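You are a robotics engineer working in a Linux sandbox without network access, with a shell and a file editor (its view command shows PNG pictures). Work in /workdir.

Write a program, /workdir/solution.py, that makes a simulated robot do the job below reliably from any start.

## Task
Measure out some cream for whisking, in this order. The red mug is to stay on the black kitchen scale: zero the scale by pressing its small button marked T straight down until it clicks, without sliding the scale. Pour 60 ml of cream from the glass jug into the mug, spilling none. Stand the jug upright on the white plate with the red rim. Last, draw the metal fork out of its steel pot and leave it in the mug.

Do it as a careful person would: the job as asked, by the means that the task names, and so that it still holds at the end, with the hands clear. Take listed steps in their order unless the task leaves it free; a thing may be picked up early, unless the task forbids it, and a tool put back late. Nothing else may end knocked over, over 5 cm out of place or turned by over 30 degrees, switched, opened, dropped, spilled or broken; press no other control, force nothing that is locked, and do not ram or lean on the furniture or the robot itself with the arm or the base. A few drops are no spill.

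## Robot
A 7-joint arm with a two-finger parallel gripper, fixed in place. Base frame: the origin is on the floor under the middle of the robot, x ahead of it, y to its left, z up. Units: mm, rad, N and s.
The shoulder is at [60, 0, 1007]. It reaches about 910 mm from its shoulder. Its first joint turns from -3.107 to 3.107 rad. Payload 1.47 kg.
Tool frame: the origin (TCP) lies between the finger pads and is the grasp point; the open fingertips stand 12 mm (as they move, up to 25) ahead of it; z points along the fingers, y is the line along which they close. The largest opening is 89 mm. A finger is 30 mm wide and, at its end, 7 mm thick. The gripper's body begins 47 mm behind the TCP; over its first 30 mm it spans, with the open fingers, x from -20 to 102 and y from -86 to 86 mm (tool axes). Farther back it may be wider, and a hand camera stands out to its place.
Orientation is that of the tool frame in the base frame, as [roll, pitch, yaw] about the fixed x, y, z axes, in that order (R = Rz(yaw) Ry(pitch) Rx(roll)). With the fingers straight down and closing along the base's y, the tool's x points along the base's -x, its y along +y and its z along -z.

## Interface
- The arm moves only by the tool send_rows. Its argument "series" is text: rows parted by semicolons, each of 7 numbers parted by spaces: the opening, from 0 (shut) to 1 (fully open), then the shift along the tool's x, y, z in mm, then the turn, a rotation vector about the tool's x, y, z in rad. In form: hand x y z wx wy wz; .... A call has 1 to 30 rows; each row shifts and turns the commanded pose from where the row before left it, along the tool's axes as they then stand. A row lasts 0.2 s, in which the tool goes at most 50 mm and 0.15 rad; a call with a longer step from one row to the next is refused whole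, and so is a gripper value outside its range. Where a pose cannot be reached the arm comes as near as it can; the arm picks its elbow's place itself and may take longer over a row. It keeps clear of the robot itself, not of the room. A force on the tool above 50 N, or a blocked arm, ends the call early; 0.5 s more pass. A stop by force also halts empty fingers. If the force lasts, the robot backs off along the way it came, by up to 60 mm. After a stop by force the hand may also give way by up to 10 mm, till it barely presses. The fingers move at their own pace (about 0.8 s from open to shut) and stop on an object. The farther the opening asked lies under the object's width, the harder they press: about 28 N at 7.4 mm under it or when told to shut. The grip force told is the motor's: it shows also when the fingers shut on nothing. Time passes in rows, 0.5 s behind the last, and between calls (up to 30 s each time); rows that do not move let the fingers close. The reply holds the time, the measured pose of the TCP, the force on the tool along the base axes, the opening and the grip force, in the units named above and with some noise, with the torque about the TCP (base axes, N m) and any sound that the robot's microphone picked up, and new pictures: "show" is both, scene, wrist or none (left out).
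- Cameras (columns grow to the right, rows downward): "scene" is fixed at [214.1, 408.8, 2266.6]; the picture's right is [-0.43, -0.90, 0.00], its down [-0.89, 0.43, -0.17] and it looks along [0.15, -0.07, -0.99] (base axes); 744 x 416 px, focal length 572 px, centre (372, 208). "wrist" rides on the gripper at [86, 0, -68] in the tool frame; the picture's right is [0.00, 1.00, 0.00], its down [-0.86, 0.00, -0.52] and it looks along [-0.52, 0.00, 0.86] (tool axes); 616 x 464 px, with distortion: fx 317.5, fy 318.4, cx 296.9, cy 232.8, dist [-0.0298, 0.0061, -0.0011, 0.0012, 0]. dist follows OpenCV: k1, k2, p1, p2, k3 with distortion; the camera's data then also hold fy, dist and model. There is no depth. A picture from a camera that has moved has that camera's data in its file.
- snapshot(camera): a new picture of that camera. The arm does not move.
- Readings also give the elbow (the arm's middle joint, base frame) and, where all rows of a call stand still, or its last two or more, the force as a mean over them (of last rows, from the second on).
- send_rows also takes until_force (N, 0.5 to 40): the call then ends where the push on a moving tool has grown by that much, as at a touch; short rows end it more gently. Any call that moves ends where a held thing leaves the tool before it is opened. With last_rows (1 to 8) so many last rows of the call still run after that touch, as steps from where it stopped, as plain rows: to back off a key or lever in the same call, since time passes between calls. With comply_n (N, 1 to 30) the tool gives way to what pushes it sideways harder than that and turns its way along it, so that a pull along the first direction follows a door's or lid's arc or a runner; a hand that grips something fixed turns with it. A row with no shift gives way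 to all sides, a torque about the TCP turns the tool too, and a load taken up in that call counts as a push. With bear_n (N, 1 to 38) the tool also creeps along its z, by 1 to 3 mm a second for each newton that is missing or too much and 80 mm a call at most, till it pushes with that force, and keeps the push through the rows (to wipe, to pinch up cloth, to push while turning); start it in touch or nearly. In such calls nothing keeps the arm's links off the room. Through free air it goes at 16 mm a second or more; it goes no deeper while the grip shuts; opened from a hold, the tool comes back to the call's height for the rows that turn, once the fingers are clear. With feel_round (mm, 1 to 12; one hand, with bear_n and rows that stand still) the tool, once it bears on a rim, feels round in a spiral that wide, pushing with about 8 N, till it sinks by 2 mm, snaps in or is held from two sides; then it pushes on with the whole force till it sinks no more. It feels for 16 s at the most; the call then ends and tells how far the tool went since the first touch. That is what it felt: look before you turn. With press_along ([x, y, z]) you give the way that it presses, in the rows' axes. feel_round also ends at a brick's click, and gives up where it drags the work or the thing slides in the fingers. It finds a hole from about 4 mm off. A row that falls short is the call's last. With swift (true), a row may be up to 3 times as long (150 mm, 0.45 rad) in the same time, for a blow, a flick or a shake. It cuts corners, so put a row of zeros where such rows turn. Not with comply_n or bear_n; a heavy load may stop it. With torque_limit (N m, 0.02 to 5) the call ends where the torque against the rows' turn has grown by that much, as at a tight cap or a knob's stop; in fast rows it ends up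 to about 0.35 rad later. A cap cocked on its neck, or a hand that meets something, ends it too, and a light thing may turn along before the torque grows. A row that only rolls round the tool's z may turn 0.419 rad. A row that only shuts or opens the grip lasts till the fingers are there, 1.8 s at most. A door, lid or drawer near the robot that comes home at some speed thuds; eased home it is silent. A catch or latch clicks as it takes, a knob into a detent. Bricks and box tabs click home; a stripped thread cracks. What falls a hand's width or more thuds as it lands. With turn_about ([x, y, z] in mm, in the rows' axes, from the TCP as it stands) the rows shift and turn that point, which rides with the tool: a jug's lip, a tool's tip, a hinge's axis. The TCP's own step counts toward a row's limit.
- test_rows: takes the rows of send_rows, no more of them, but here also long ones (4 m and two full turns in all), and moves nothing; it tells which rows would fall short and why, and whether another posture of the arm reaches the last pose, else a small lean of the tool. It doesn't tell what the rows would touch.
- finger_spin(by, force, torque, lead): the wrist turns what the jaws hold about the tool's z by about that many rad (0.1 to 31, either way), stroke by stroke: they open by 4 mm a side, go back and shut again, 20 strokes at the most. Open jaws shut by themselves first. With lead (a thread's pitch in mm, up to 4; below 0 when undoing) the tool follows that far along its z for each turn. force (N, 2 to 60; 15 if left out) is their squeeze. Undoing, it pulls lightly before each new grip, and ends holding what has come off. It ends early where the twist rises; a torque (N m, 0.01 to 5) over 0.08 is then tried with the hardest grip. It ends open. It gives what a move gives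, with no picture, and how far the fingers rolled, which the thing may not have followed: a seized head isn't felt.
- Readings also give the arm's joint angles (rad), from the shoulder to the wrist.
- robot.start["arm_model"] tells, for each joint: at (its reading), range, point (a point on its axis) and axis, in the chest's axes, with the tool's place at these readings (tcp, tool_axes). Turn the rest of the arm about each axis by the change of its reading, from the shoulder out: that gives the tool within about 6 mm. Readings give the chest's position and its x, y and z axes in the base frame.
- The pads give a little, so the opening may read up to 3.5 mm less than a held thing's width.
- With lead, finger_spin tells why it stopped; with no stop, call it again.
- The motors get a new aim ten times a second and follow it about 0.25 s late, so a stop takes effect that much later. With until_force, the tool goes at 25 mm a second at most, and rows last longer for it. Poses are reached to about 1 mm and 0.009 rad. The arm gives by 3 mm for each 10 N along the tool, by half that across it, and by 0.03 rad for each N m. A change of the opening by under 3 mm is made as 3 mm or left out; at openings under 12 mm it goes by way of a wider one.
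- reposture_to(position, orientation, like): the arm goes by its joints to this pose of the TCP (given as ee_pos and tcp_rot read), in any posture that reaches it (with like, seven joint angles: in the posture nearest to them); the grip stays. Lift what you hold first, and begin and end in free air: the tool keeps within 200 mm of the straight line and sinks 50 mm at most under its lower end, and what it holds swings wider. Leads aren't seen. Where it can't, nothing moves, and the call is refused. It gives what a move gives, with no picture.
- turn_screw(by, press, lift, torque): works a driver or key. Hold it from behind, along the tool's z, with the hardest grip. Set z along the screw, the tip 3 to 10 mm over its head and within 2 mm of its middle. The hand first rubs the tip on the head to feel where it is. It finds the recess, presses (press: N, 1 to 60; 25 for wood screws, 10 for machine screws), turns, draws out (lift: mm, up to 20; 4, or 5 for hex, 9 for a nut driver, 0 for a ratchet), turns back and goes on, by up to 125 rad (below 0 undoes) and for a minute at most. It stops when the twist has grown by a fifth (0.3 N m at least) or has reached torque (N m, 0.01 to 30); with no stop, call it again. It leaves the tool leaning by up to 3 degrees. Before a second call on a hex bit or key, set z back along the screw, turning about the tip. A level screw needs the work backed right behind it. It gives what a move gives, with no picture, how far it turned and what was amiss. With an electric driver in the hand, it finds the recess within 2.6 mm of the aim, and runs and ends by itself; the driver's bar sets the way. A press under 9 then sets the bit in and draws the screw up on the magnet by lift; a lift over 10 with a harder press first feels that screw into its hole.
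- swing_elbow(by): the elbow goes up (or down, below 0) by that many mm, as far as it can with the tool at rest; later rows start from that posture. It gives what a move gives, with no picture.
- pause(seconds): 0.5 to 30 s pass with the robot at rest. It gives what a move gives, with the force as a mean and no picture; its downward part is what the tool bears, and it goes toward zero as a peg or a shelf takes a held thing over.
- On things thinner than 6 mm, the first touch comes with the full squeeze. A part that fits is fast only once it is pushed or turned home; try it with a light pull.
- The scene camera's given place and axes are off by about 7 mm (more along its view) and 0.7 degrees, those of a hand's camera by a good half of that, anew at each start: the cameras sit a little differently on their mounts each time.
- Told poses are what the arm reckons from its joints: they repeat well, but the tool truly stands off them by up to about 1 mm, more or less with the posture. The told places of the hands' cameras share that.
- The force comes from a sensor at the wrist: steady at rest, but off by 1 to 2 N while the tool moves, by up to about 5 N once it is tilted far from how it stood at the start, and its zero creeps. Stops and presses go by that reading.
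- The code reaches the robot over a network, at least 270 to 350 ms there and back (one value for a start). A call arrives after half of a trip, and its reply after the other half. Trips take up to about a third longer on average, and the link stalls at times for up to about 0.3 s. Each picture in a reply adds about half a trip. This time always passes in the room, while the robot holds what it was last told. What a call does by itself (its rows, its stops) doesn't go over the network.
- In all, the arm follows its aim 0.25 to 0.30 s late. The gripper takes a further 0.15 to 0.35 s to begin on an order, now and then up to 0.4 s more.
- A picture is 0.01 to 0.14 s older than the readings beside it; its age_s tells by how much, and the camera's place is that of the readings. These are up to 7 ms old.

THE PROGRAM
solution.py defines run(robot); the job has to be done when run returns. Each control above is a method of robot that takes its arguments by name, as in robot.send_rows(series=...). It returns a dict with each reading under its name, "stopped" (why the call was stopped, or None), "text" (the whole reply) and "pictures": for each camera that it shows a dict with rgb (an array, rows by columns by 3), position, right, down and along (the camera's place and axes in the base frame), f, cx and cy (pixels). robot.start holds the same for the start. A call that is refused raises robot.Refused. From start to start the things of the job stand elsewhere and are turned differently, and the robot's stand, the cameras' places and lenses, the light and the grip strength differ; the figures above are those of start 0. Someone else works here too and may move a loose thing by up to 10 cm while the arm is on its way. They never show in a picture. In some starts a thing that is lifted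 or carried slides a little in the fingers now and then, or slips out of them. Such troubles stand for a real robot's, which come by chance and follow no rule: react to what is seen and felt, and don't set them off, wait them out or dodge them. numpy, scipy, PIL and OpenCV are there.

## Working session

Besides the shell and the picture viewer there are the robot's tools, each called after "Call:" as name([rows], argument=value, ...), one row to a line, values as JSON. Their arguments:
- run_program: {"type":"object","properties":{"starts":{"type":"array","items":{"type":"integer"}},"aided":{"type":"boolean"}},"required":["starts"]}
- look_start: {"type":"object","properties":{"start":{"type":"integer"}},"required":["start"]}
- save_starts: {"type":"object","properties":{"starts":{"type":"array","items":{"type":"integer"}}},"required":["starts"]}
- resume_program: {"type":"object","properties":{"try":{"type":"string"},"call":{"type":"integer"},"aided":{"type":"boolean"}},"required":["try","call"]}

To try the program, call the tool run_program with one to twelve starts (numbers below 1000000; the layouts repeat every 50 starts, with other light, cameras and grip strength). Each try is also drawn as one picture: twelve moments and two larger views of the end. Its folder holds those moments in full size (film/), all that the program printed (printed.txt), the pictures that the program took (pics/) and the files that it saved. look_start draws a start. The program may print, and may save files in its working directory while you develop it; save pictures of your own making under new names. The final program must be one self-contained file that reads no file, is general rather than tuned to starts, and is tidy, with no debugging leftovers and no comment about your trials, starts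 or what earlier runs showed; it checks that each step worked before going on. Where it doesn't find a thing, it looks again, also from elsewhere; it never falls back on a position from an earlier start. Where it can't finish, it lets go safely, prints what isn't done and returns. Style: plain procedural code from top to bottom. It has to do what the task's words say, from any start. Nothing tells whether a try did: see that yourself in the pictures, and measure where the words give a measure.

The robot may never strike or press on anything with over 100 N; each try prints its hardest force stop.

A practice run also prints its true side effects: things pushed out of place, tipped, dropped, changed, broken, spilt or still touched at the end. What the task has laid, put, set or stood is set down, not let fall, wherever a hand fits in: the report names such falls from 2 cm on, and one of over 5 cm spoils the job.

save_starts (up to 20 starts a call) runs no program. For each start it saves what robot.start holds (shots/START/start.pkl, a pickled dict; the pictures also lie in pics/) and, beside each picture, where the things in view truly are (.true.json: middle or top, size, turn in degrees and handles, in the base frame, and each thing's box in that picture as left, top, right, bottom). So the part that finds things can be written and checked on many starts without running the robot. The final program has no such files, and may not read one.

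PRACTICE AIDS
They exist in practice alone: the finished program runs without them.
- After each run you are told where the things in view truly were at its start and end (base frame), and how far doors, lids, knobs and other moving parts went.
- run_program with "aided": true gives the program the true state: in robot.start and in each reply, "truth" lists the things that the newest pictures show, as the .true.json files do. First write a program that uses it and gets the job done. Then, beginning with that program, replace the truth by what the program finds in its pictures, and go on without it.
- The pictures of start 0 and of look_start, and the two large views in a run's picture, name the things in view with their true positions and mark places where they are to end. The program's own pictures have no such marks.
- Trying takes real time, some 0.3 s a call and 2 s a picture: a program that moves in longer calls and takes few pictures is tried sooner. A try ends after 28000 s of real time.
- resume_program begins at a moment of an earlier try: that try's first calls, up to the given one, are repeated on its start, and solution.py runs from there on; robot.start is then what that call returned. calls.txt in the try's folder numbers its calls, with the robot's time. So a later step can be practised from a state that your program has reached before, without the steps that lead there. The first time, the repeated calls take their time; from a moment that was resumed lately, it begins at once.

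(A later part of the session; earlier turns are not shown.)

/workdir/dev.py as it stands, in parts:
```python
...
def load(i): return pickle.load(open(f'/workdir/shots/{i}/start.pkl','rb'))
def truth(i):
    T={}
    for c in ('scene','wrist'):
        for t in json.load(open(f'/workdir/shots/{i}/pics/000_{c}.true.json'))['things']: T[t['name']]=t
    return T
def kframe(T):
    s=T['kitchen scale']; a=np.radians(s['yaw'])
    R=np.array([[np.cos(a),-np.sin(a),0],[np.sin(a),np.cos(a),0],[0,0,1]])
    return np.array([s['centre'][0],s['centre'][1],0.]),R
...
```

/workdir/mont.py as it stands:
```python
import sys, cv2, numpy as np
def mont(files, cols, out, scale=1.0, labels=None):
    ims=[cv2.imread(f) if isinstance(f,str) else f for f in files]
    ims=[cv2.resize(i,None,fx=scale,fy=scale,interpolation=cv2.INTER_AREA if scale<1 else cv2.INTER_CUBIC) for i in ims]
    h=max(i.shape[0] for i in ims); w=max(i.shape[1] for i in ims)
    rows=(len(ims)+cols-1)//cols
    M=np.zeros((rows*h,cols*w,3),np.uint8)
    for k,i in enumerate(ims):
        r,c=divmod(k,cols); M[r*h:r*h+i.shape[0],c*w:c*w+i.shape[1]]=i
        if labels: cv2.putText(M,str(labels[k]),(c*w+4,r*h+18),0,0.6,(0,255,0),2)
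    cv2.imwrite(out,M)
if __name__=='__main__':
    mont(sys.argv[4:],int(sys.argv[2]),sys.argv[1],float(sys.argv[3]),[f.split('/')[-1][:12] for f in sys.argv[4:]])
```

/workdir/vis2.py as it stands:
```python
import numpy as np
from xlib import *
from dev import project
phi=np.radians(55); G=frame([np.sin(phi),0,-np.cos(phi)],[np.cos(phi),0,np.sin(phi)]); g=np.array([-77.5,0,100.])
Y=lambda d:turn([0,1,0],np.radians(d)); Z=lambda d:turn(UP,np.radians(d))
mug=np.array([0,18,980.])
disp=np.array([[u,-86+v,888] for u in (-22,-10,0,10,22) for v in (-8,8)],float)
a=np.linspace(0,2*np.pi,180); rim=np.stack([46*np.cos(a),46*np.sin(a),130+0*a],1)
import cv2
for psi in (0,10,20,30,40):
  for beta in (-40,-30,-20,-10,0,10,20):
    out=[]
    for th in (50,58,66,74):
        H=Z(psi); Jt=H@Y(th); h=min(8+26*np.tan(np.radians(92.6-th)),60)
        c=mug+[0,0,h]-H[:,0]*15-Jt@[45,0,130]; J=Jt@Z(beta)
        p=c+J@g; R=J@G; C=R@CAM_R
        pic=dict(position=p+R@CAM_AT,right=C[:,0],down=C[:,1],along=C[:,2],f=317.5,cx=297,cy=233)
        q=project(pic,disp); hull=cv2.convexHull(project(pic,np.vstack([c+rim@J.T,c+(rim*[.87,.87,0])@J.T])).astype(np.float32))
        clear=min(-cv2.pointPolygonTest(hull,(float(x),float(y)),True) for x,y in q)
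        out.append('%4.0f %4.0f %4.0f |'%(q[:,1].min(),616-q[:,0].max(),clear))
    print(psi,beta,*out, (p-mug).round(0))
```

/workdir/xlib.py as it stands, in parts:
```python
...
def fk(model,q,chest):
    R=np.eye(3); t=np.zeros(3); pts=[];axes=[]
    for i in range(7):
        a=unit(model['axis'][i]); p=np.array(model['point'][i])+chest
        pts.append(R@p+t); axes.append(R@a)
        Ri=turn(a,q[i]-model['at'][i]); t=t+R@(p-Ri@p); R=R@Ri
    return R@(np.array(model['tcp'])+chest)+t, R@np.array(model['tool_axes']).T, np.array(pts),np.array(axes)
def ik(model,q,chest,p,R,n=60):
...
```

```bash
cd /workdir; sed -i 's/for psi in (0,10,20,30,40)/for psi in (30,35,40,50)/; s/for beta in (-40,-30,-20,-10,0,10,20)/for beta in (25,30,35,40)/' vis2.py; python3 vis2.py; python3 - <<'E'
from dev import *
for i in range(40):
    T=truth(i); o,K=kframe(T); j=T['cream jug']; s=T['kitchen scale']
    a=np.radians(j['yaw']); c=np.array(j['centre'])-23.5*np.array([np.cos(a),np.sin(a),0])
    print(i,(K.T@(c-o))[:2].round(0),'spout',round((j['yaw']+180-s['yaw']+180)%360-180),'robot',(K.T@-o)[:2].round(0),j['size'], {k:v for k,v in j.items() if k not in('centre','size','yaw','box','name','tilt')})
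E
```

```text
30 25  118  103   14 |   93   87   18 |   67   70   28 |   40   51   43 | [-49. -66. 119.]
30 30  132   90   27 |  108   72   32 |   82   52   41 |   56   30   56 | [-45. -71. 116.]
30 35  148   78   41 |  124   57   45 |   99   35   55 |   74   11   70 | [-42. -75. 113.]
30 40  164   67   54 |  141   43   59 |  118   19   69 |   93   -8   84 | [-38. -79. 109.]
35 25  128  116    6 |  104  101    7 |   79   86   15 |   54   68   29 | [-43. -70. 119.]
35 30  142  104   19 |  118   87   21 |   94   69   28 |   69   50   41 | [-39. -75. 116.]
35 35  157   93   32 |  134   74   34 |  110   54   42 |   86   32   55 | [-35. -79. 113.]
35 40  173   83   44 |  151   62   48 |  128   39   56 |  104   15   69 | [-31. -82. 109.]
40 25  137  129   -2 |  114  116   -3 |   90  101    3 |   65   86   15 | [-37. -74. 119.]
40 30  150  118   11 |  128  103   10 |  104   86   16 |   80   69   27 | [-32. -78. 116.]
40 35  164  108   23 |  142   91   23 |  120   72   29 |   96   52   41 | [-28. -81. 113.]
40 40  180  100   35 |  158   80   37 |  136   59   43 |  113   37   54 | [-24. -85. 109.]
50 25  152  156  -18 |  130  144  -22 |  107  132  -21 |   84  119  -11 | [-24. -79. 119.]
50 30  164  147   -7 |  142  133  -10 |  120  119   -8 |   97  104    1 | [-18. -82. 116.]
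50 35  177  139    4 |  155  123    3 |  134  107    5 |  111   90   14 | [-13. -85. 113.]
50 40  190  132   14 |  170  114   15 |  149   96   18 |  127   77   27 | [ -9. -88. 109.]
0 [-229.   85.] spout -172 robot [ -40. -520.] [141.0, 96.0, 130.0] {'foot_top_z': [870.0, 1000.0]}
1 [-221. -129.] spout -129 robot [ -90. -520.] [141.0, 96.0, 130.0] {'foot_top_z': [870.0, 1000.0]}
2 [-204.  -57.] spout 10 robot [ -40. -520.] [141.0, 96.0, 130.0] {'foot_top_z': [870.0, 1000.0]}
3 [-238.  128.] spout 146 robot [ -90. -470.] [141.0, 96.0, 130.0] {'foot_top_z': [870.0, 1000.0]}
4 [-255.   36.] spout -60 robot [ -40. -570.] [141.0, 96.0, 130.0] {'foot_top_z': [870.0, 1000.0]}
5 [-267.   95.] spout -150 robot [  10. -520.] [141.0, 96.0, 130.0] {'foot_top_z': [870.0, 1000.0]}
6 [-184.  -74.] spout -77 robot [  10. -570.] [141.0, 96.0, 130.0] {'foot_top_z': [870.0, 1000.0]}
7 [-242.   63.] spout 50 robot [ -40. -520.] [141.0, 96.0, 130.0] {'foot_top_z': [870.0, 1000.0]}
8 [-202.  -13.] spout 172 robot [  10. -520.] [141.0, 96.0, 130.0] {'foot_top_z': [870.0, 1000.0]}
9 [-201.   76.] spout 122 robot [ -91. -570.] [141.0, 96.0, 130.0] {'foot_top_z': [870.0, 1000.0]}
10 [-211.   20.] spout 18 robot [ -40. -520.] [141.0, 96.0, 130.0] {'foot_top_z': [870.0, 1000.0]}
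11 [-244.   -9.] spout 149 robot [ -40. -520.] [141.0, 96.0, 130.0] {'foot_top_z': [870.0, 1000.0]}
12 [-243. -136.] spout -155 robot [ -40. -570.] [141.0, 96.0, 130.0] {'foot_top_z': [870.0, 1000.0]}
13 [-203. -160.] spout -86 robot [ -40. -520.] [141.0, 96.0, 130.0] {'foot_top_z': [870.0, 1000.0]}
14 [-153.   57.] spout 95 robot [ -40. -570.] [141.0, 96.0, 130.0] {'foot_top_z': [870.0, 1000.0]}
15 [-180.  -87.] spout 14 robot [  10. -470.] [141.0, 96.0, 130.0] {'foot_top_z': [870.0, 1000.0]}
16 [-154. -103.] spout -87 robot [ -40. -470.] [141.0, 96.0, 130.0] {'foot_top_z': [870.0, 1000.0]}
17 [-233.   66.] spout -133 robot [ -90. -520.] [141.0, 96.0, 130.0] {'foot_top_z': [870.0, 1000.0]}
18 [-252.   15.] spout 52 robot [ -90. -520.] [141.0, 96.0, 130.0] {'foot_top_z': [870.0, 1000.0]}
19 [-253. -143.] spout -71 robot [  10. -520.] [141.0, 96.0, 130.0] {'foot_top_z': [870.0, 1000.0]}
20 [-252.  -72.] spout 139 robot [ -90. -470.] [141.0, 96.0, 130.0] {'foot_top_z': [870.0, 1000.0]}
21 [-217. -152.] spout -132 robot [ -40. -570.] [141.0, 96.0, 130.0] {'foot_top_z': [870.0, 1000.0]}
22 [-238.   89.] spout 45 robot [ -40. -520.] [141.0, 96.0, 130.0] {'foot_top_z': [870.0, 1000.0]}
23 [-176.  126.] spout -4 robot [ -90. -520.] [141.0, 96.0, 130.0] {'foot_top_z': [870.0, 1000.0]}
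24 [-207.  121.] spout 143 robot [  10. -470.] [141.0, 96.0, 130.0] {'foot_top_z': [870.0, 1000.0]}
25 [-268.  116.] spout 94 robot [ -40. -570.] [141.0, 96.0, 130.0] {'foot_top_z': [870.0, 1000.0]}
26 [-222. -114.] spout -77 robot [  10. -520.] [141.0, 96.0, 130.0] {'foot_top_z': [870.0, 1000.0]}
27 [-177.  -50.] spout -32 robot [ -40. -570.] [141.0, 96.0, 130.0] {'foot_top_z': [870.0, 1000.0]}
28 [-213.   94.] spout -85 robot [ -40. -570.] [141.0, 96.0, 130.0] {'foot_top_z': [870.0, 1000.0]}
29 [-272.   51.] spout -141 robot [ -40. -470.] [141.0, 96.0, 130.0] {'foot_top_z': [870.0, 1000.0]}
30 [-254. -109.] spout -116 robot [  10. -520.] [141.0, 96.0, 130.0] {'foot_top_z': [870.0, 1000.0]}
31 [-244.  116.] spout 167 robot [ -90. -520.] [141.0, 96.0, 130.0] {'foot_top_z': [870.0, 1000.0]}
32 [-243.  -84.] spout 34 robot [  10. -520.] [141.0, 96.0, 130.0] {'foot_top_z': [870.0, 1000.0]}
33 [-239.  -55.] spout 141 robot [  10. -520.] [141.0, 96.0, 130.0] {'foot_top_z': [870.0, 1000.0]}
34 [-214.   23.] spout 73 robot [  10. -570.] [141.0, 96.0, 130.0] {'foot_top_z': [870.0, 1000.0]}
35 [-198.   85.] spout 60 robot [  10. -520.] [141.0, 96.0, 130.0] {'foot_top_z': [870.0, 1000.0]}
36 [-196.   -4.] spout 13 robot [  10. -520.] [141.0, 96.0, 130.0] {'foot_top_z': [870.0, 1000.0]}
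37 [-211. -139.] spout -63 robot [  10. -570.] [141.0, 96.0, 130.0] {'foot_top_z': [870.0, 1000.0]}
38 [-217.    8.] spout 171 robot [ -40. -520.] [141.0, 96.0, 130.0] {'foot_top_z': [870.0, 1000.0]}
39 [-225.    3.] spout 60 robot [ -40. -470.] [141.0, 96.0, 130.0] {'foot_top_z': [870.0, 1000.0]}
```

```bash
cd /workdir; cat > c1.py <<'E'
import numpy as np, json
from scipy.spatial.transform import Rotation as Rot
UP=np.array([0,0,1.]); DEG=np.pi/180
CAM_AT=np.array([86,0,-68.])
now={}; log=[]
def about(axis,a): return Rot.from_rotvec(np.asarray(axis,float)*a).as_matrix()
def yaw(a): return about(UP,a)
def pitch(a): return about([0,1,0],a)
def wrap(a): return (a+np.pi)%(2*np.pi)-np.pi
def hand(h,t): return yaw(h)@pitch(-t)@np.diag([1.,-1,-1])
def tool(): return np.array(now['ee_pos'],float),Rot.from_euler('xyz',now['tcp_rot']).as_matrix()
def natural(p): return np.arctan2(p[1],p[0]-60)
def rec(r,label):
    if r.get('pictures'): log.append(dict(label=label,truth=r.get('truth'),ee_pos=list(now['ee_pos']),tcp_rot=list(now['tcp_rot']),width=now['gripper_width']))
def move(robot,way,opening,mm=48,rad=0.14,rest=0,label=None,**kw):
    p0,R0=tool(); rows=[]
    for p1,R1 in way:
        w=Rot.from_matrix(R0.T@R1).as_rotvec()
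        n=int(max(1,np.ceil(np.linalg.norm(p1-p0)/mm),np.ceil(np.linalg.norm(w)/rad)))
        for k in range(n):
            rows.append([*(R0@Rot.from_rotvec(w*k/n).as_matrix()).T@(p1-p0)/n,*w/n])
        p0,R0=p1,R1
    rows+=[[0]*6]*rest
    while rows:
        k=dict(kw)
        if label and len(rows)<=30: k['show']='wrist'
        r=robot.send_rows(series='; '.join('%.3f %.2f %.2f %.2f %.5f %.5f %.5f'%(opening/89,*x) for x in rows[:30]),**k); rows=rows[30:]
        now.update(r)
        if r['stopped']: print('STOPPED',r['stopped'][:90]); break
    p,R=tool(); rec(r,label)
    print(label,'t=%.1f e %.1f %.3f'%(r['time_s'],np.linalg.norm(p-p0),np.linalg.norm(Rot.from_matrix(R@R0.T).as_rotvec())),'F',r['force'],r['wrist_torque'],'w',r['gripper_width'],r['gripper_force'],'q',np.round(r['joint angles'],1),r.get('heard',''),[(t['centre'],t['yaw'],t['tilt']) for t in r.get('truth',[]) if t['name']=='cream jug'] if label else '')
    return r
def eye(e,h,t=31*DEG):
    R=hand(h,t); return e-R@CAM_AT,R
def repost(robot,p,R):
    r=robot.reposture_to(position=p.tolist(),orientation=Rot.from_matrix(R).as_euler('xyz').tolist(),like=[natural(p),-0.55,0,1.95,0,1.1,0]); now.update(r)
    print('reposture t=%.1f'%r['time_s'],np.round(r['joint angles'],1),r['stopped'])
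def snap(robot,label):
    r=robot.snapshot(camera='wrist'); rec(r,label); return r
def get(r,name): return [t for t in r['truth'] if t['name']==name][0]
def jug_of(r):
    j=get(r,'cream jug'); a=np.radians(j['yaw'])+np.pi; c=np.array(j['centre'])+yaw(a)@[23.5,0,0]; c[2]=870
    return c,wrap(a)
POUR=False
def run(robot):
    try: job(robot)
    finally: json.dump(log,open('log.json','w'))
def job(robot):
    now.update(robot.start)
    T={t['name']:t for t in robot.start['truth']}
    s=T['kitchen scale']; ka=np.radians(s['yaw']); o=np.array([*s['centre'][:2],870.]); K=yaw(ka); hv=ka+90*DEG
    P=lambda *a:o+K@np.array(a,float)
    h=natural(o); p,R=eye(o+yaw(h)@[-20,0,500],h,37*DEG)
    move(robot,[(p,tool()[1])],89); repost(robot,p,R); r=snap(robot,'over')
    move(robot,[eye(P(20,-60,270),hv)],89,rest=1,label='display')
    c,a=jug_of(r)
    move(robot,[eye(P(-20,-60,340),hv),eye(c+K@[120,-30,340],hv)],89,rest=1,label='jug_right')
    move(robot,[eye(c+K@[0,-130,320],hv)],89,rest=1,label='jug_front')
    r=move(robot,[eye(c+K@[0,0,340],hv)],89,rest=1,label='jug_top')
    c,a=jug_of(r); u,v,_=K.T@(c-o)
    c2=P(np.clip(u,-240,-190),np.clip(v,-40,60),0); a2=ka+62*DEG
    g=np.array([-68,0,103.])
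    n=natural(c+yaw(a)@g); rel=np.clip(wrap(a-n),-3.0,3.0); a1=n+rel
    print('rel',rel,wrap(a-n))
    top=c+yaw(a)@g+[0,0,110]
    move(robot,[((tool()[0]+top)/2,hand(n+rel/2,15*DEG)),(top,hand(a1,0))],40,rest=1,label='hover')
    move(robot,[(top-[0,0,65],hand(a1,0))],40,mm=25,rest=1,label='hover2')
    move(robot,[(top-[0,0,110],hand(a1,0))],40,mm=10,until_force=8)
    move(robot,[tool()],0,rest=3,label='held_top')
    da=wrap(a2-n)-rel; steps=int(abs(da)/0.1)+3
    move(robot,[(c+(c2-c)*k+yaw(a+(da+a1-a)*k)@g,hand(a1+da*k,0)) for k in np.linspace(0,1,steps+1)[1:]],0,mm=12,rest=1,label='turned')
    move(robot,[tool()],40,rest=3)
    phi=55*DEG; g=np.array([-77.5,0,100.]); G=hand(0,phi)
    def hold(c,J,back=0): return c+J@(g-G[:,2]*back),J@G
    J=yaw(a2)
    r=move(robot,[(tool()[0]+yaw(a2)@[-15,0,45],hand(a2,0)),hold(c2+[0,0,30],J,60)],40,mm=25,rest=1,label='pre')
    c,a=jug_of(r); J=yaw(a)
    move(robot,[hold(c,J,35)],40,mm=20,rest=1,label='pre2')
    if POUR:
        move(robot,[hold(c,J)],40,mm=10,rest=1,label='at')
        move(robot,[tool()],0,rest=3,label='held')
        edge=np.array([39,0,0.])
        def byedge(c,J,deg,h): return hold(c+J@edge+[0,0,h]-J@pitch(deg*DEG)@edge,J@pitch(deg*DEG))
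        move(robot,[byedge(c,J,10,3),byedge(c,J,20,30)],0,mm=12,rad=0.06,label='lifted')
        mug=P(0,18,110); H=K@yaw(32*DEG)
        def pour(th,inn=15,extra=0):
            Jt=H@pitch(th*DEG); h=min(8+(41-inn)*np.tan(np.radians(92.6-th)),60) if inn<41 else 40
            return hold(mug+[0,0,h+extra]-H[:,0]*inn-Jt@[45,0,130],Jt@yaw(30*DEG))
        move(robot,[pour(20,80,10)],0,mm=20,rad=0.06,label='near')
        move(robot,[pour(30,35,10),pour(40,18)],0,mm=10,rad=0.05,label='pour40')
        for th in [46,50,53,55]+list(np.arange(56,70,0.5)):
            move(robot,[pour(th)],0,mm=10,rad=0.03,label='pour%.1f'%th)
        move(robot,[pour(55),pour(40,18),pour(30,35,10),pour(20,80,10)],0,mm=12,rad=0.06,label='after')
        pl=np.array(T['dessert plate']['centre']); pl[2]=881
        hd=pl-P(0,-140,0); Jp=yaw(np.arctan2(hd[1],hd[0]))
        p,R=tool(); move(robot,[(p+[0,0,80],R)],0,mm=15)
        move(robot,[byedge(pl-Jp[:,0]*80,Jp,20,125)],0,mm=25,rad=0.06,label='plate0')
        move(robot,[byedge(pl,Jp,20,125),byedge(pl,Jp,20,35)],0,mm=20,rad=0.06,label='plate1')
        move(robot,[byedge(pl,Jp,0,10)],0,mm=15,rad=0.06,label='plate2')
        move(robot,[byedge(pl,Jp,0,-10)],0,mm=2,until_force=4,label='plate3')
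        move(robot,[tool()],40,rest=4)
        move(robot,[hold(pl+[0,0,30],Jp,60)],40,mm=15,label='plate4')
    p,R=tool(); move(robot,[(p+[0,0,120],R)],89)
    p,R=eye(P(0,-20,500),hv,37*DEG); repost(robot,p,R); snap(robot,'over2')
    pot=np.array([t for k,t in T.items() if 'pot' in k and abs(t['size'][2]-150)<3][0]['centre']); pot[2]=870
    move(robot,[eye(pot+K@[-30,-90,350],hv,45*DEG)],43,rest=1,label='pot_front')
    move(robot,[eye(pot+K@[0,-25,350],hv,31*DEG)],43,rest=1,label='pot_top')
    f=T['fork']; a=np.radians(f['yaw']); t=np.radians(f['tilt']-90); ax=yaw(a)@[np.sin(t),0,np.cos(t)]
    tip=np.array(f['centre'])+ax*97.5
    move(robot,[(tip+ax*60,hand(a+np.pi,t))],43,rest=1,label='fork_pre')
    move(robot,[(tip+ax*25,hand(a+np.pi,t))],43,rest=1,label='fork_pre2')
E
python3 - <<'E'
from dev import *
T=truth(0)
for k,t in T.items(): print(k,t['centre'],t['size'],t.get('yaw'),t.get('tilt'))
E
sed 's/^POUR=False/POUR=True/' c1.py > solution.py
```

```text
Traceback (most recent call last):
  File "<stdin>", line 3, in <module>
KeyError: 'size'
```

```bash
cd /workdir; python3 - <<'E'
from dev import *
T=truth(0)
for k,t in T.items(): print(k,t.get('centre'),t.get('size'),t.get('yaw'),t.get('tilt'))
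for i in range(40):
    T=truth(i); print(i,[k for k in T if 'pot' in k or 'fork' in k or 'plate' in k],end='; ')
E
```

```text
kitchen scale tare button [374.0, 240.0, 889.0] None None None
cream jug [313.0, 547.0, 935.0] [141.0, 96.0, 130.0] -37.0 0
mug [422.0, 365.0, 934.0] [120.0, 78.0, 92.0] 45.0 0
dessert plate [621.0, 225.0, 882.0] [196.0, 186.0, 25.0] -1.0 0
fork [516.0, 578.0, 964.0] [195.0, 24.0, 6.0] -101.0 118
kitchen scale [396.0, 339.0, 879.0] [170.0, 220.0, 18.0] -45.0 0
0 ['dessert plate', 'fork']; 1 ['dessert plate', 'fork']; 2 ['dessert plate', 'fork', 'utensil pot']; 3 ['dessert plate', 'fork']; 4 ['dessert plate', 'fork']; 5 ['dessert plate', 'fork']; 6 ['dessert plate', 'fork']; 7 ['dessert plate', 'fork']; 8 ['dessert plate', 'fork']; 9 ['dessert plate', 'fork']; 10 ['dessert plate', 'fork']; 11 ['dessert plate', 'fork']; 12 ['dessert plate', 'fork']; 13 ['dessert plate', 'fork']; 14 ['dessert plate', 'fork']; 15 ['dessert plate', 'fork']; 16 ['dessert plate', 'fork']; 17 ['dessert plate', 'fork']; 18 ['dessert plate', 'fork']; 19 ['dessert plate', 'fork']; 20 ['dessert plate', 'fork']; 21 ['dessert plate', 'fork']; 22 ['dessert plate', 'fork']; 23 ['dessert plate', 'fork']; 24 ['dessert plate', 'fork']; 25 ['dessert plate', 'fork']; 26 ['dessert plate', 'fork']; 27 ['dessert plate', 'fork']; 28 ['dessert plate', 'fork']; 29 ['dessert plate', 'fork']; 30 ['dessert plate', 'fork']; 31 ['dessert plate', 'fork']; 32 ['dessert plate', 'fork']; 33 ['dessert plate', 'fork']; 34 ['dessert plate', 'fork']; 35 ['dessert plate', 'fork']; 36 ['dessert plate', 'fork']; 37 ['dessert plate', 'fork']; 38 ['dessert plate', 'fork']; 39 ['dessert plate', 'fork']; 
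```

```bash
cd /workdir; python3 - <<'E'
s=open('c1.py').read()
import re
s=re.sub(r"    pot=np.array\(\[t for.*\n","    pot=P(-91,260,0)\n",s)
open('c1.py','w').write(s)
open('solution.py','w').write(s.replace('POUR=False','POUR=True'))
E
```

```text
(no output)
```

Call:
run_program(starts=[28], aided=true)

```text
start 28: the program ran to its end; ended at 137 s after 69 calls; force stops 0; side effects: none; picture: runs/010_start28/film.png
truly, at the start (base frame, mm): kitchen scale tare button middle [409.0, 275.0, 889.0], slid to -0.0 (shut 0.0, open 2.0); cream jug middle [362.0, 610.0, 935.0], turned 50.0 degrees; mug middle [458.0, 401.0, 934.0], turned 45.0 degrees; dessert plate middle [517.0, 135.0, 882.0], turned 41.0 degrees; fork middle [551.0, 613.0, 964.0], turned -101.0 degrees; kitchen scale middle [431.0, 375.0, 879.0], turned -45.0 degrees
truly, at the end (base frame, mm): kitchen scale tare button middle [409.0, 275.0, 889.0], slid to -0.0 (shut 0.0, open 2.0); cream jug middle [363.0, 610.0, 935.0], turned 51.0 degrees; mug middle [458.0, 401.0, 934.0], turned 45.0 degrees; dessert plate middle [517.0, 135.0, 882.0], turned 41.0 degrees; fork middle [551.0, 613.0, 964.0], turned -101.0 degrees; kitchen scale middle [431.0, 375.0, 879.0], turned -45.0 degrees; wooden spoon middle [633.0, 513.0, 1028.0], turned -16.0 degrees; wooden spatula middle [638.0, 553.0, 1029.0], turned 65.0 degrees; utensil pot middle [552.0, 622.0, 945.0], turned -45.0 degrees; utensil pot middle [622.0, 523.0, 955.0], turned -45.0 degrees; copper saucepan middle [580.0, 721.0, 1422.0], turned -135.0 degrees
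truly, parts that move: kitchen scale tare button slides from 0 (shut) to 2 (open) mm: -0 at the start, -0 to -0 on the way, -0 at the end
 0.23, 0.04] w 0.0 22.7 q [ 1.3 -0.2 -0.5  2.   0.4  1.1  0.6]  [([363.0, 610.0, 935.0], 51.0, 0)]
pour68.5 t=94.7 e 0.3 0.009 F [1.6, -1.5, 0.4] [0.15, 0.2, 0.04] w 0.0 22.8 q [ 1.3 -0.2 -0.5  2.   0.4  1.2  0.6]  [([363.0, 610.0, 935.0], 51.0, 0)]
pour69.0 t=96.0 e 0.5 0.008 F [1.4, -1.7, 0.6] [0.17, 0.15, 0.0] w 0.0 23.0 q [ 1.3 -0.2 -0.5  2.   0.4  1.2  0.6]  [([363.0, 610.0, 935.0], 51.0, 0)]
pour69.5 t=97.3 e 1.1 0.009 F [1.8, -2.0, 0.4] [0.22, 0.22, 0.04] w 0.0 22.6 q [ 1.3 -0.2 -0.5  2.   0.4  1.2  0.6]  [([363.0, 610.0, 935.0], 51.0, 0)]
after t=102.2 e 1.3 0.002 F [1.1, -1.7, 0.9] [0.19, 0.21, 0.12] w 0.0 23.0 q [ 1.  -0.5  0.2  2.5 -0.6  0.7  1.4]  [([363.0, 610.0, 935.0], 51.0, 0)]
None t=104.7 e 1.1 0.001 F [1.7, -1.8, 0.4] [0.21, 0.24, 0.16] w 0.0 22.4 q [ 1.1 -0.5  0.2  2.3 -0.5  0.9  1.3]  
plate0 t=108.8 e 2.3 0.004 F [-0.9, 1.1, -0.2] [-0.12, -0.12, -0.03] w 0.0 22.6 q [ 0.7 -0.3  0.1  2.  -0.6  1.4  1.5]  [([363.0, 610.0, 935.0], 51.0, 0)]
plate1 t=111.9 e 0.9 0.003 F [-0.9, 0.9, -0.4] [-0.1, -0.13, -0.01] w 0.0 22.3 q [ 0.6 -0.3 -0.   2.2 -0.7  1.1  1.6]  [([363.0, 610.0, 935.0], 51.0, 0)]
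plate2 t=114.3 e 0.5 0.005 F [-0.6, 0.9, -0.1] [-0.03, -0.04, -0.04] w 0.0 22.8 q [ 0.7 -0.2  0.2  2.4 -1.1  1.2  2.1]  [([363.0, 610.0, 935.0], 51.0, 0)]
plate3 t=117.5 e 0.8 0.005 F [-1.1, 0.8, -0.5] [-0.07, -0.14, -0.01] w 0.0 22.2 q [ 0.7 -0.2  0.2  2.4 -1.1  1.1  2.1]  [([363.0, 610.0, 935.0], 51.0, 0)]
None t=120.4 e 0.2 0.001 F [-1.1, 0.9, -0.7] [-0.09, -0.16, -0.01] w 39.9 0.0 q [ 0.7 -0.2  0.2  2.4 -1.1  1.1  2.1]  
plate4 t=122.5 e 0.7 0.006 F [-1.2, 0.8, -0.6] [-0.07, -0.17, 0.0] w 39.9 0.2 q [ 0.7 -0.3  0.3  2.3 -0.9  1.3  2. ]  [([363.0, 610.0, 935.0], 51.0, 0)]
None t=124.7 e 0.9 0.004 F [-1.0, 1.2, -0.7] [-0.11, -0.15, -0.06] w 88.4 0.1 q [ 0.7 -0.3  0.3  2.1 -0.9  1.5  1.7]  
reposture t=127.8 [ 0.6 -0.4  0.1  1.8  0.1  1.1 -0. ] None
pot_front t=130.7 e 0.7 0.003 F [2.6, -3.0, 1.1] [0.26, 0.36, 0.34] w 42.8 0.0 q [ 0.7  0.3  0.3  1.7 -0.5  0.5  0.5]  [([363.0, 610.0, 935.0], 51.0, 0)]
pot_top t=132.5 e 0.7 0.009 F [2.5, -1.6, 0.9] [0.17, 0.38, 0.17] w 43.3 0.1 q [ 0.7  0.5  0.3  1.1 -0.3  1.   0.3]  [([363.0, 610.0, 935.0], 51.0, 0)]
fork_pre t=134.8 e 1.0 0.004 F [2.2, -1.9, 0.2] [0.24, 0.3, 0.13] w 43.3 0.0 q [ 0.5  0.7  0.6  1.  -0.1  1.1 -0.5]  [([363.0, 610.0, 935.0], 51.0, 0)]
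fork_pre2 t=136.4 e 0.5 0.006 F [1.7, -1.8, 0.8] [0.19, 0.23, 0.09] w 43.3 0.0 q [ 0.5  0.7  0.5  1.  -0.1  1.1 -0.5]  [([363.0, 610.0, 935.0], 51.0, 0)]
```

```bash
cd /workdir; head -22 runs/010_start28/printed.txt; ls runs/010_start28; P=runs/010_start28/pics; ls $P | grep png | tr '\n' ' '; python3 mont.py tmp/a.png 3 0.7 $(ls $P/*wrist.png | sed -n 7,12p)
```

```text
None t=2.2 e 0.7 0.006 F [0.1, -0.2, 0.7] [0.01, 0.02, 0.0] w 88.8 0.1 q [ 1.1  0.5 -0.8  0.6  0.4  2.2 -2.5]  
reposture t=6.2 [ 0.7 -0.4  0.1  1.8  0.1  1.  -0. ] None
display t=8.9 e 1.3 0.004 F [1.8, -1.8, 0.8] [0.2, 0.28, 0.14] w 88.8 0.0 q [ 0.7 -0.5  0.1  2.5  0.1  0.6 -0.1]  [([362.0, 610.0, 935.0], 50.0, 0)]
jug_right t=11.4 e 0.7 0.003 F [2.2, -1.5, 1.0] [0.15, 0.34, 0.15] w 88.8 0.0 q [ 0.6 -0.1  0.4  2.  -0.1  0.8  0.2]  [([362.0, 610.0, 935.0], 50.0, 0)]
jug_front t=13.4 e 0.7 0.007 F [1.7, -1.7, 0.9] [0.18, 0.28, 0.13] w 88.8 0.1 q [ 0.7 -0.3  0.6  2.2 -0.1  0.8  0.6]  [([362.0, 610.0, 935.0], 50.0, 0)]
jug_top t=15.4 e 1.1 0.003 F [1.6, -2.2, 0.9] [0.25, 0.27, 0.16] w 88.8 0.0 q [ 0.6  0.1  0.6  1.7 -0.4  0.9  0.6]  [([362.0, 610.0, 935.0], 50.0, 0)]
rel 2.917683476363548 2.917683476363548
hover t=18.9 e 61.3 1.677 F [1.3, -0.3, -0.8] [0.06, 0.21, 0.01] w 39.7 0.0 q [ 0.9  0.9  0.7  0.4 -0.3  1.8 -1.1]  [([362.0, 610.0, 935.0], 50.0, 0)]
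hover2 t=20.5 e 97.8 1.662 F [1.0, -0.8, -0.1] [0.1, 0.14, 0.0] w 39.7 0.0 q [ 0.8  0.9  0.7  0.5 -0.3  1.7 -1.2]  [([362.0, 610.0, 935.0], 50.0, 0)]
None t=21.9 e 130.7 1.599 F [0.8, -0.7, -0.3] [0.09, 0.12, -0.01] w 39.7 0.0 q [ 0.9  0.9  0.6  0.4 -0.3  1.8 -1.2]  
held_top t=24.2 e 0.3 0.000 F [0.7, -0.7, 0.1] [0.09, 0.09, -0.01] w 0.0 22.7 q [ 0.9  0.9  0.6  0.4 -0.3  1.8 -1.2]  [([362.0, 610.0, 935.0], 50.0, 0)]
turned t=30.7 e 133.0 0.418 F [1.0, -0.6, -0.4] [0.08, 0.15, 0.01] w 0.0 22.4 q [0.6 0.3 0.5 1.4 0.1 1.4 0.4]  [([362.0, 610.0, 935.0], 50.0, 0)]
None t=33.3 e 0.1 0.000 F [1.1, -0.5, -0.5] [0.07, 0.18, 0.01] w 39.9 0.1 q [0.6 0.3 0.5 1.4 0.1 1.4 0.4]  
pre t=36.4 e 1.7 0.006 F [1.5, -2.2, 1.1] [0.19, 0.27, 0.22] w 39.9 0.1 q [ 1.1  0.1  0.6  2.  -1.1  1.1  1.9]  [([362.0, 610.0, 935.0], 50.0, 0)]
pre2 t=39.1 e 172.0 1.678 F [-1.2, 0.9, -0.4] [-0.06, -0.14, -0.03] w 39.9 0.0 q [ 1.5  1.2  0.3  0.3 -1.1  2.1  1.9]  [([363.0, 610.0, 935.0], 51.0, 0)]
at t=40.4 e 149.9 1.680 F [-1.1, 0.8, -0.1] [-0.04, -0.11, -0.03] w 39.9 0.1 q [ 1.5  1.2  0.3  0.3 -1.1  2.1  1.9]  [([363.0, 610.0, 935.0], 51.0, 0)]
held t=42.9 e 0.0 0.000 F [-0.8, 0.5, -0.3] [-0.02, -0.09, -0.02] w 0.0 22.5 q [ 1.5  1.2  0.3  0.3 -1.1  2.1  1.9]  [([363.0, 610.0, 935.0], 51.0, 0)]
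lifted t=45.9 e 101.6 1.691 F [-1.0, 0.7, -0.7] [-0.08, -0.17, -0.02] w 0.0 22.4 q [ 1.5  1.1  0.2  0.3 -1.   2.1  1.8]  [([363.0, 610.0, 935.0], 51.0, 0)]
near t=50.3 e 1.4 0.005 F [1.3, -1.4, 1.0] [0.15, 0.27, 0.12] w 0.0 22.5 q [ 1.  -0.5  0.2  2.5 -0.6  0.7  1.4]  [([363.0, 610.0, 935.0], 51.0, 0)]
pour40 t=53.2 e 0.7 0.005 F [1.6, -1.7, 1.1] [0.17, 0.27, 0.11] w 0.0 22.3 q [ 1.2 -0.4 -0.2  2.3 -0.1  0.8  0.9]  [([363.0, 610.0, 935.0], 51.0, 0)]
pour46.0 t=55.1 e 0.5 0.007 F [1.6, -1.6, 0.7] [0.19, 0.24, 0.09] w 0.0 22.4 q [ 1.2 -0.4 -0.2  2.3 -0.   0.8  0.9]  [([363.0, 610.0, 935.0], 51.0, 0)]
pour50.0 t=56.9 e 0.4 0.004 F [1.6, -2.0, 0.8] [0.22, 0.23, 0.08] w 0.0 22.8 q [ 1.2 -0.4 -0.3  2.2  0.1  0.9  0.8]  [([363.0, 610.0, 935.0], 51.0, 0)]
calls.txt
film
film.png
log.json
pics
printed.txt
solution.py
000_scene.png 000_wrist.png 004_wrist.png 005_wrist.png 006_wrist.png 008_wrist.png 009_wrist.png 010_wrist.png 012_wrist.png 014_wrist.png 017_wrist.png 020_wrist.png 022_wrist.png 023_wrist.png 024_wrist.png 027_wrist.png 028_wrist.png 030_wrist.png 031_wrist.png 032_wrist.png 034_wrist.png 035_wrist.png 036_wrist.png 037_wrist.png 039_wrist.png 040_wrist.png 041_wrist.png 042_wrist.png 044_wrist.png 045_wrist.png 046_wrist.png 047_wrist.png 049_wrist.png 050_wrist.png 051_wrist.png 052_wrist.png 054_wrist.png 055_wrist.png 056_wrist.png 057_wrist.png 059_wrist.png 060_wrist.png 061_wrist.png 062_wrist.png 064_wrist.png 065_wrist.png 066_wrist.png 067_wrist.png 069_wrist.png 070_wrist.png 071_wrist.png 074_wrist.png 076_wrist.png 077_wrist.png 078_wrist.png 081_wrist.png 085_wrist.png 086_wrist.png 087_wrist.png 089_wrist.png 090_wrist.png 
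```

View /workdir/tmp/a.png

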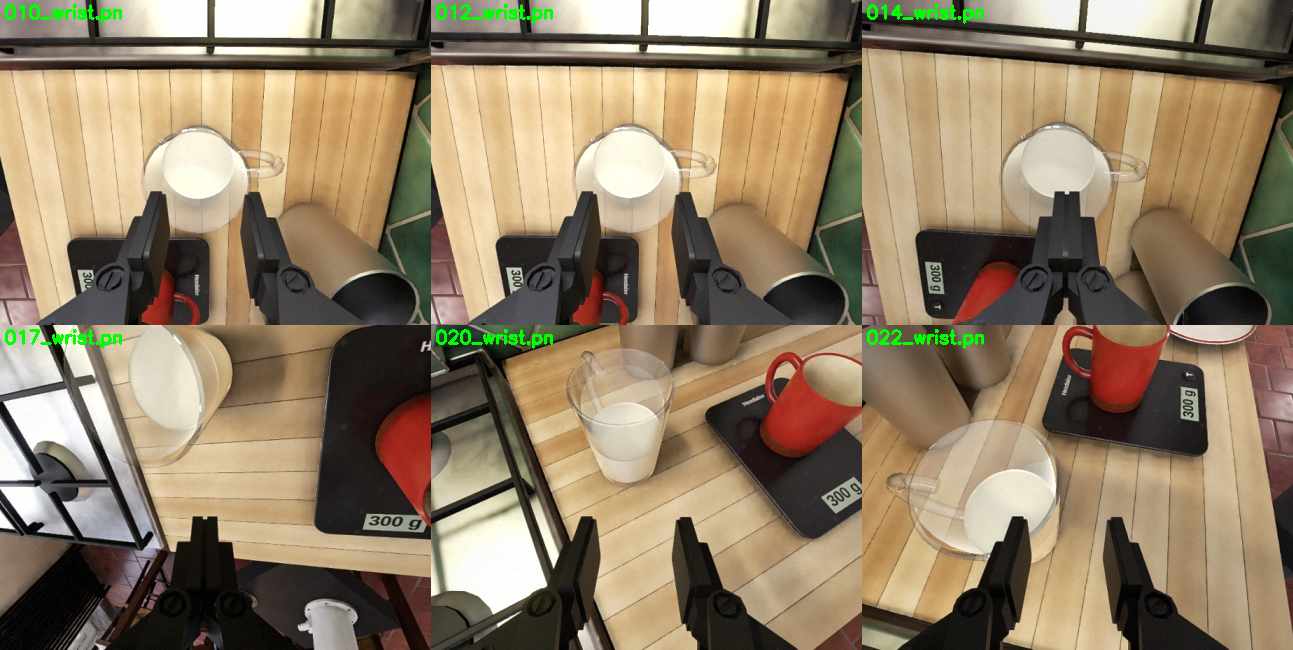

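```bash
cd /workdir; python3 - <<'E'
from dev import *
from xlib import *
from c1 import hand,DEG
s=load(0); m=s['arm_model']; ch=np.array(s['chest position'])
print(m['range'])
p,R,pts,ax=fk(m,[0,0,0,1.5,0,1.5,0],ch); print(p.round(),pts.round(),R.round(2))
for z in (973,1005,1040,1080):
  for t in (0,10,20,30):
    q=np.array([0,-.3,0,1.8,0,1.3,0]); out=[]
    for d in range(500,900,10):
        q,e=ik(m,q,ch,np.array([60+d,0,z]),hand(0,t*DEG))
        if e>2e-3: break
        out.append((d,q[3]))
    print(z,t,'max',out[-1][0],'q4>0.7:',[d for d,a in out if a>0.7][-1],'q4>0.9:',[d for d,a in out if a>0.9][-1])
E
```

```text
[[-3.05433, 3.05433], [-2.02458, 2.05949], [-3.05433, 3.05433], [-0.05236, 3.15905], [-3.05433, 3.05433], [-1.65806, 3.10669], [-3.05433, 3.05433]]
[ 559.   -0. 1168.] [[  60.    0. 1007.]
 [  60.    0. 1007.]
 [  60.   -0. 1300.]
 [ 112.   -0. 1300.]
 [ 449.   -0. 1402.]
 [ 449.   -0. 1402.]
 [ 537.   -0. 1316.]] [[ 0.99 -0.    0.14]
 [-0.   -1.    0.  ]
 [ 0.14 -0.   -0.99]]
973 0 max 680 q4>0.7: 680 q4>0.9: 660
973 10 max 730 q4>0.7: 720 q4>0.9: 710
973 20 max 780 q4>0.7: 770 q4>0.9: 760
973 30 max 820 q4>0.7: 810 q4>0.9: 800
1005 0 max 670 q4>0.7: 660 q4>0.9: 650
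1005 10 max 720 q4>0.7: 710 q4>0.9: 700
1005 20 max 770 q4>0.7: 760 q4>0.9: 750
1005 30 max 810 q4>0.7: 800 q4>0.9: 790
1040 0 max 660 q4>0.7: 650 q4>0.9: 630
1040 10 max 710 q4>0.7: 700 q4>0.9: 680
1040 20 max 750 q4>0.7: 750 q4>0.9: 730
1040 30 max 800 q4>0.7: 790 q4>0.9: 780
1080 0 max 640 q4>0.7: 630 q4>0.9: 610
1080 10 max 690 q4>0.7: 680 q4>0.9: 660
1080 20 max 740 q4>0.7: 730 q4>0.9: 710
1080 30 max 780 q4>0.7: 780 q4>0.9: 760
```

```bash
cd /workdir; python3 - <<'E'
from dev import *
print({tuple(np.round(load(i)['chest position'],-1)) for i in range(40)})
s=open('c1.py').read()
i=s.index("    c,a=jug_of(r); u,v,_="); j=s.index("    c,a=jug_of(r); J=yaw(a)\n")
new='''    phi=55*DEG; g=np.array([-77.5,0,100.]); G=hand(0,phi)
    def hold(c,J,back=0): return c+J@(g-G[:,2]*back),J@G
    for attempt in range(3):
        c,a=jug_of(r); u,v,_=K.T@(c-o)
        c2=P(np.clip(u,-240,-190),np.clip(v,-40,60),0); a2=ka+62*DEG; da=wrap(a2-a)
        if abs(da)<25*DEG and np.linalg.norm(c2-c)<70: break
        n=natural(c); sh=np.array([60,0,1007.])
        t=[t for t in np.arange(0,35,5)*DEG if np.linalg.norm(c+[0,0,175]-290*hand(n,t)[:,2]-sh)<680][0]
        if t>0: da=np.clip(da,-40*DEG,40*DEG)
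        h=n-da/2
        side=np.sign(np.sin(a-h))
        off=yaw(h)@[0,44*side,135]; R=hand(h,t); print('pinch',np.degrees([t,da,h-n]).round(),side)
        move(robot,[(c+off+[0,0,45],R)],30,rest=1,label='hover')
        move(robot,[(c+off,R)],30,mm=10,until_force=6)
        move(robot,[tool()],0,rest=2,label='held_top')
        steps=int(abs(da)/0.1)+3
        move(robot,[(c+(c2-c)*k+yaw(da*k)@off,yaw(da*k)@R) for k in np.linspace(0,1,steps+1)[1:]],0,mm=12,rest=1,label='turned')
        move(robot,[tool()],30,rest=2)
        move(robot,[(tool()[0]+[0,0,45],tool()[1])],30,mm=25)
        r=move(robot,[eye(c2+K@[0,0,340],hv)],30,rest=1,label='jug_top')
    r=move(robot,[hold(c+[0,0,30],yaw(a),60)],40,rest=1,label='pre')
'''
s=s[:i]+new+s[j:]
s=s.replace("    p,R=tool(); rec(r,label)\n","    p,R=tool(); rec(r,label)\n    if not r['stopped'] and np.linalg.norm(p-p0)>15: print('SHORT',r['text']); raise SystemExit\n").replace("raise SystemExit","raise RuntimeError('short')")
s=s.replace("    try: job(robot)\n","    try: job(robot)\n    except RuntimeError as e: print(e)\n")
open('c1.py','w').write(s)
open('solution.py','w').write(s.replace('POUR=False','POUR=True'))
E
```

```text
{(np.float64(-0.0), np.float64(-0.0), np.float64(1010.0))}
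```

Call:
run_program(starts=[28], aided=true)

```text
start 28: the program ran to its end; ended at 68 s after 29 calls; force stops 0; side effects: none; picture: runs/011_start28/film.png
truly, at the start (base frame, mm): kitchen scale tare button middle [409.0, 275.0, 889.0], slid to -0.0 (shut 0.0, open 2.0); cream jug middle [362.0, 610.0, 935.0], turned 50.0 degrees; mug middle [458.0, 401.0, 934.0], turned 45.0 degrees; dessert plate middle [517.0, 135.0, 882.0], turned 41.0 degrees; fork middle [551.0, 613.0, 964.0], turned -101.0 degrees; kitchen scale middle [431.0, 375.0, 879.0], turned -45.0 degrees
truly, at the end (base frame, mm): kitchen scale tare button middle [409.0, 275.0, 889.0], slid to -0.0 (shut 0.0, open 2.0); cream jug middle [304.0, 585.0, 935.0], turned 153.0 degrees; mug middle [458.0, 401.0, 934.0], turned 45.0 degrees; dessert plate middle [517.0, 135.0, 882.0], turned 41.0 degrees; fork middle [551.0, 613.0, 964.0], turned -101.0 degrees; kitchen scale middle [431.0, 375.0, 879.0], turned -45.0 degrees; utensil pot middle [552.0, 622.0, 945.0], turned -45.0 degrees; wooden spoon middle [633.0, 513.0, 1028.0], turned -16.0 degrees; wooden spatula middle [638.0, 553.0, 1029.0], turned 65.0 degrees; utensil pot middle [622.0, 523.0, 955.0], turned -45.0 degrees; copper saucepan middle [580.0, 721.0, 1422.0], turned -135.0 degrees
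truly, parts that move: kitchen scale tare button slides from 0 (shut) to 2 (open) mm: -0 at the start, -0 to -0 on the way, -0 at the end
0.] -1.0
hover t=33.1 e 0.6 0.008 F [0.5, -0.6, 0.0] [0.08, 0.07, 0.01] w 30.0 0.0 q [ 0.6  0.4  0.7  1.4 -0.4  1.3  0.5]  [([328.0, 596.0, 935.0], 84.0, 0)]
None t=36.0 e 1.3 0.006 F [0.7, -0.6, 0.5] [0.08, 0.1, 0.02] w 30.0 0.1 q [ 0.6  0.4  0.7  1.5 -0.4  1.1  0.5]  
held_top t=38.1 e 2.1 0.014 F [-1.8, -0.3, 0.9] [0.31, 0.38, 0.17] w 7.1 27.9 q [ 0.5  0.4  0.7  1.5 -0.3  1.1  0.5]  [([330.0, 598.0, 935.0], 80.0, 1)]
turned t=41.2 e 4.4 0.016 F [2.5, 1.4, 5.1] [0.49, 0.55, -0.2] w 7.1 28.2 q [ 0.5  0.6  0.8  1.3 -0.4  1.2 -0.2]  [([316.0, 595.0, 936.0], 118.0, 1)]
None t=44.0 e 0.1 0.005 F [1.2, -0.7, -0.2] [0.11, 0.18, 0.02] w 29.6 0.1 q [ 0.5  0.6  0.8  1.3 -0.4  1.2 -0.2]  
None t=45.3 e 5.2 0.020 F [0.8, -1.0, -0.2] [0.15, 0.11, 0.01] w 29.6 0.1 q [ 0.6  0.6  0.8  1.2 -0.4  1.3 -0.2]  
jug_top t=47.6 e 0.9 0.008 F [1.8, -2.4, 0.8] [0.28, 0.28, 0.18] w 29.6 0.0 q [ 0.5  0.   0.8  1.8 -0.3  0.8  0.6]  [([318.0, 595.0, 935.0], 118.0, 0)]
pinch [ 10.  40. -20.] -1.0
hover t=49.5 e 0.7 0.007 F [0.0, -0.6, 0.3] [0.09, -0.01, -0.01] w 29.6 0.1 q [ 0.6  0.5  0.7  1.4 -0.4  1.3  0.5]  [([318.0, 595.0, 935.0], 118.0, 0)]
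None t=52.4 e 0.9 0.002 F [0.5, -0.5, 0.3] [0.07, 0.09, 0.01] w 29.6 0.1 q [ 0.5  0.5  0.7  1.5 -0.4  1.2  0.5]  
held_top t=54.6 e 2.4 0.016 F [-1.9, -1.2, 1.7] [0.23, 0.44, 0.21] w 6.7 27.8 q [ 0.5  0.5  0.7  1.5 -0.4  1.2  0.5]  [([319.0, 596.0, 935.0], 115.0, 1)]
turned t=57.8 e 1.1 0.009 F [-0.3, 1.8, 3.3] [0.07, 0.41, -0.14] w 6.7 27.4 q [ 0.5  0.6  0.9  1.3 -0.4  1.2 -0.2]  [([304.0, 584.0, 935.0], 153.0, 0)]
None t=61.1 e 0.6 0.009 F [0.8, -1.1, -0.1] [0.16, 0.11, 0.01] w 30.4 0.1 q [ 0.5  0.6  0.8  1.3 -0.4  1.2 -0.2]  
None t=62.6 e 3.0 0.017 F [1.1, -1.2, -0.2] [0.18, 0.17, 0.02] w 30.4 0.0 q [ 0.5  0.6  0.8  1.2 -0.4  1.3 -0.2]  
jug_top t=65.0 e 0.3 0.006 F [2.0, -2.2, 0.4] [0.26, 0.29, 0.18] w 30.4 0.0 q [ 0.4  0.   0.9  1.8 -0.3  0.8  0.6]  [([304.0, 585.0, 935.0], 153.0, 0)]
SHORT time_s: 67.9
ee_pos: [280.9, 617.6, 1068.0]
tcp_rot: [2.991, -0.762, -0.11]
force: [-0.3, 0.3, -0.1]
wrist_torque: [-0.01, -0.05, -0.05]
gripper_width: 40.3
gripper_force: 0.1
joint angles: [1.405, 1.011, 0.487, 0.431, -1.192, 1.944, 1.555]
elbow: [80.9, 273.0, 1122.9]
out of reach, approached as far as the arm can: row 8 (row 8: the arm is stretched; short by 7.0 mm and 0.07 rad)
joints allow a turn about the tool's z of: [1.571, -4.538]
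chest position: [-0.0, 0.0, 1007.2]
chest axes: [[1.0, 0.0001, 0.0], [-0.0001, 1.0, 0.0], [0.0, 0.0, 1.0]]
short
```

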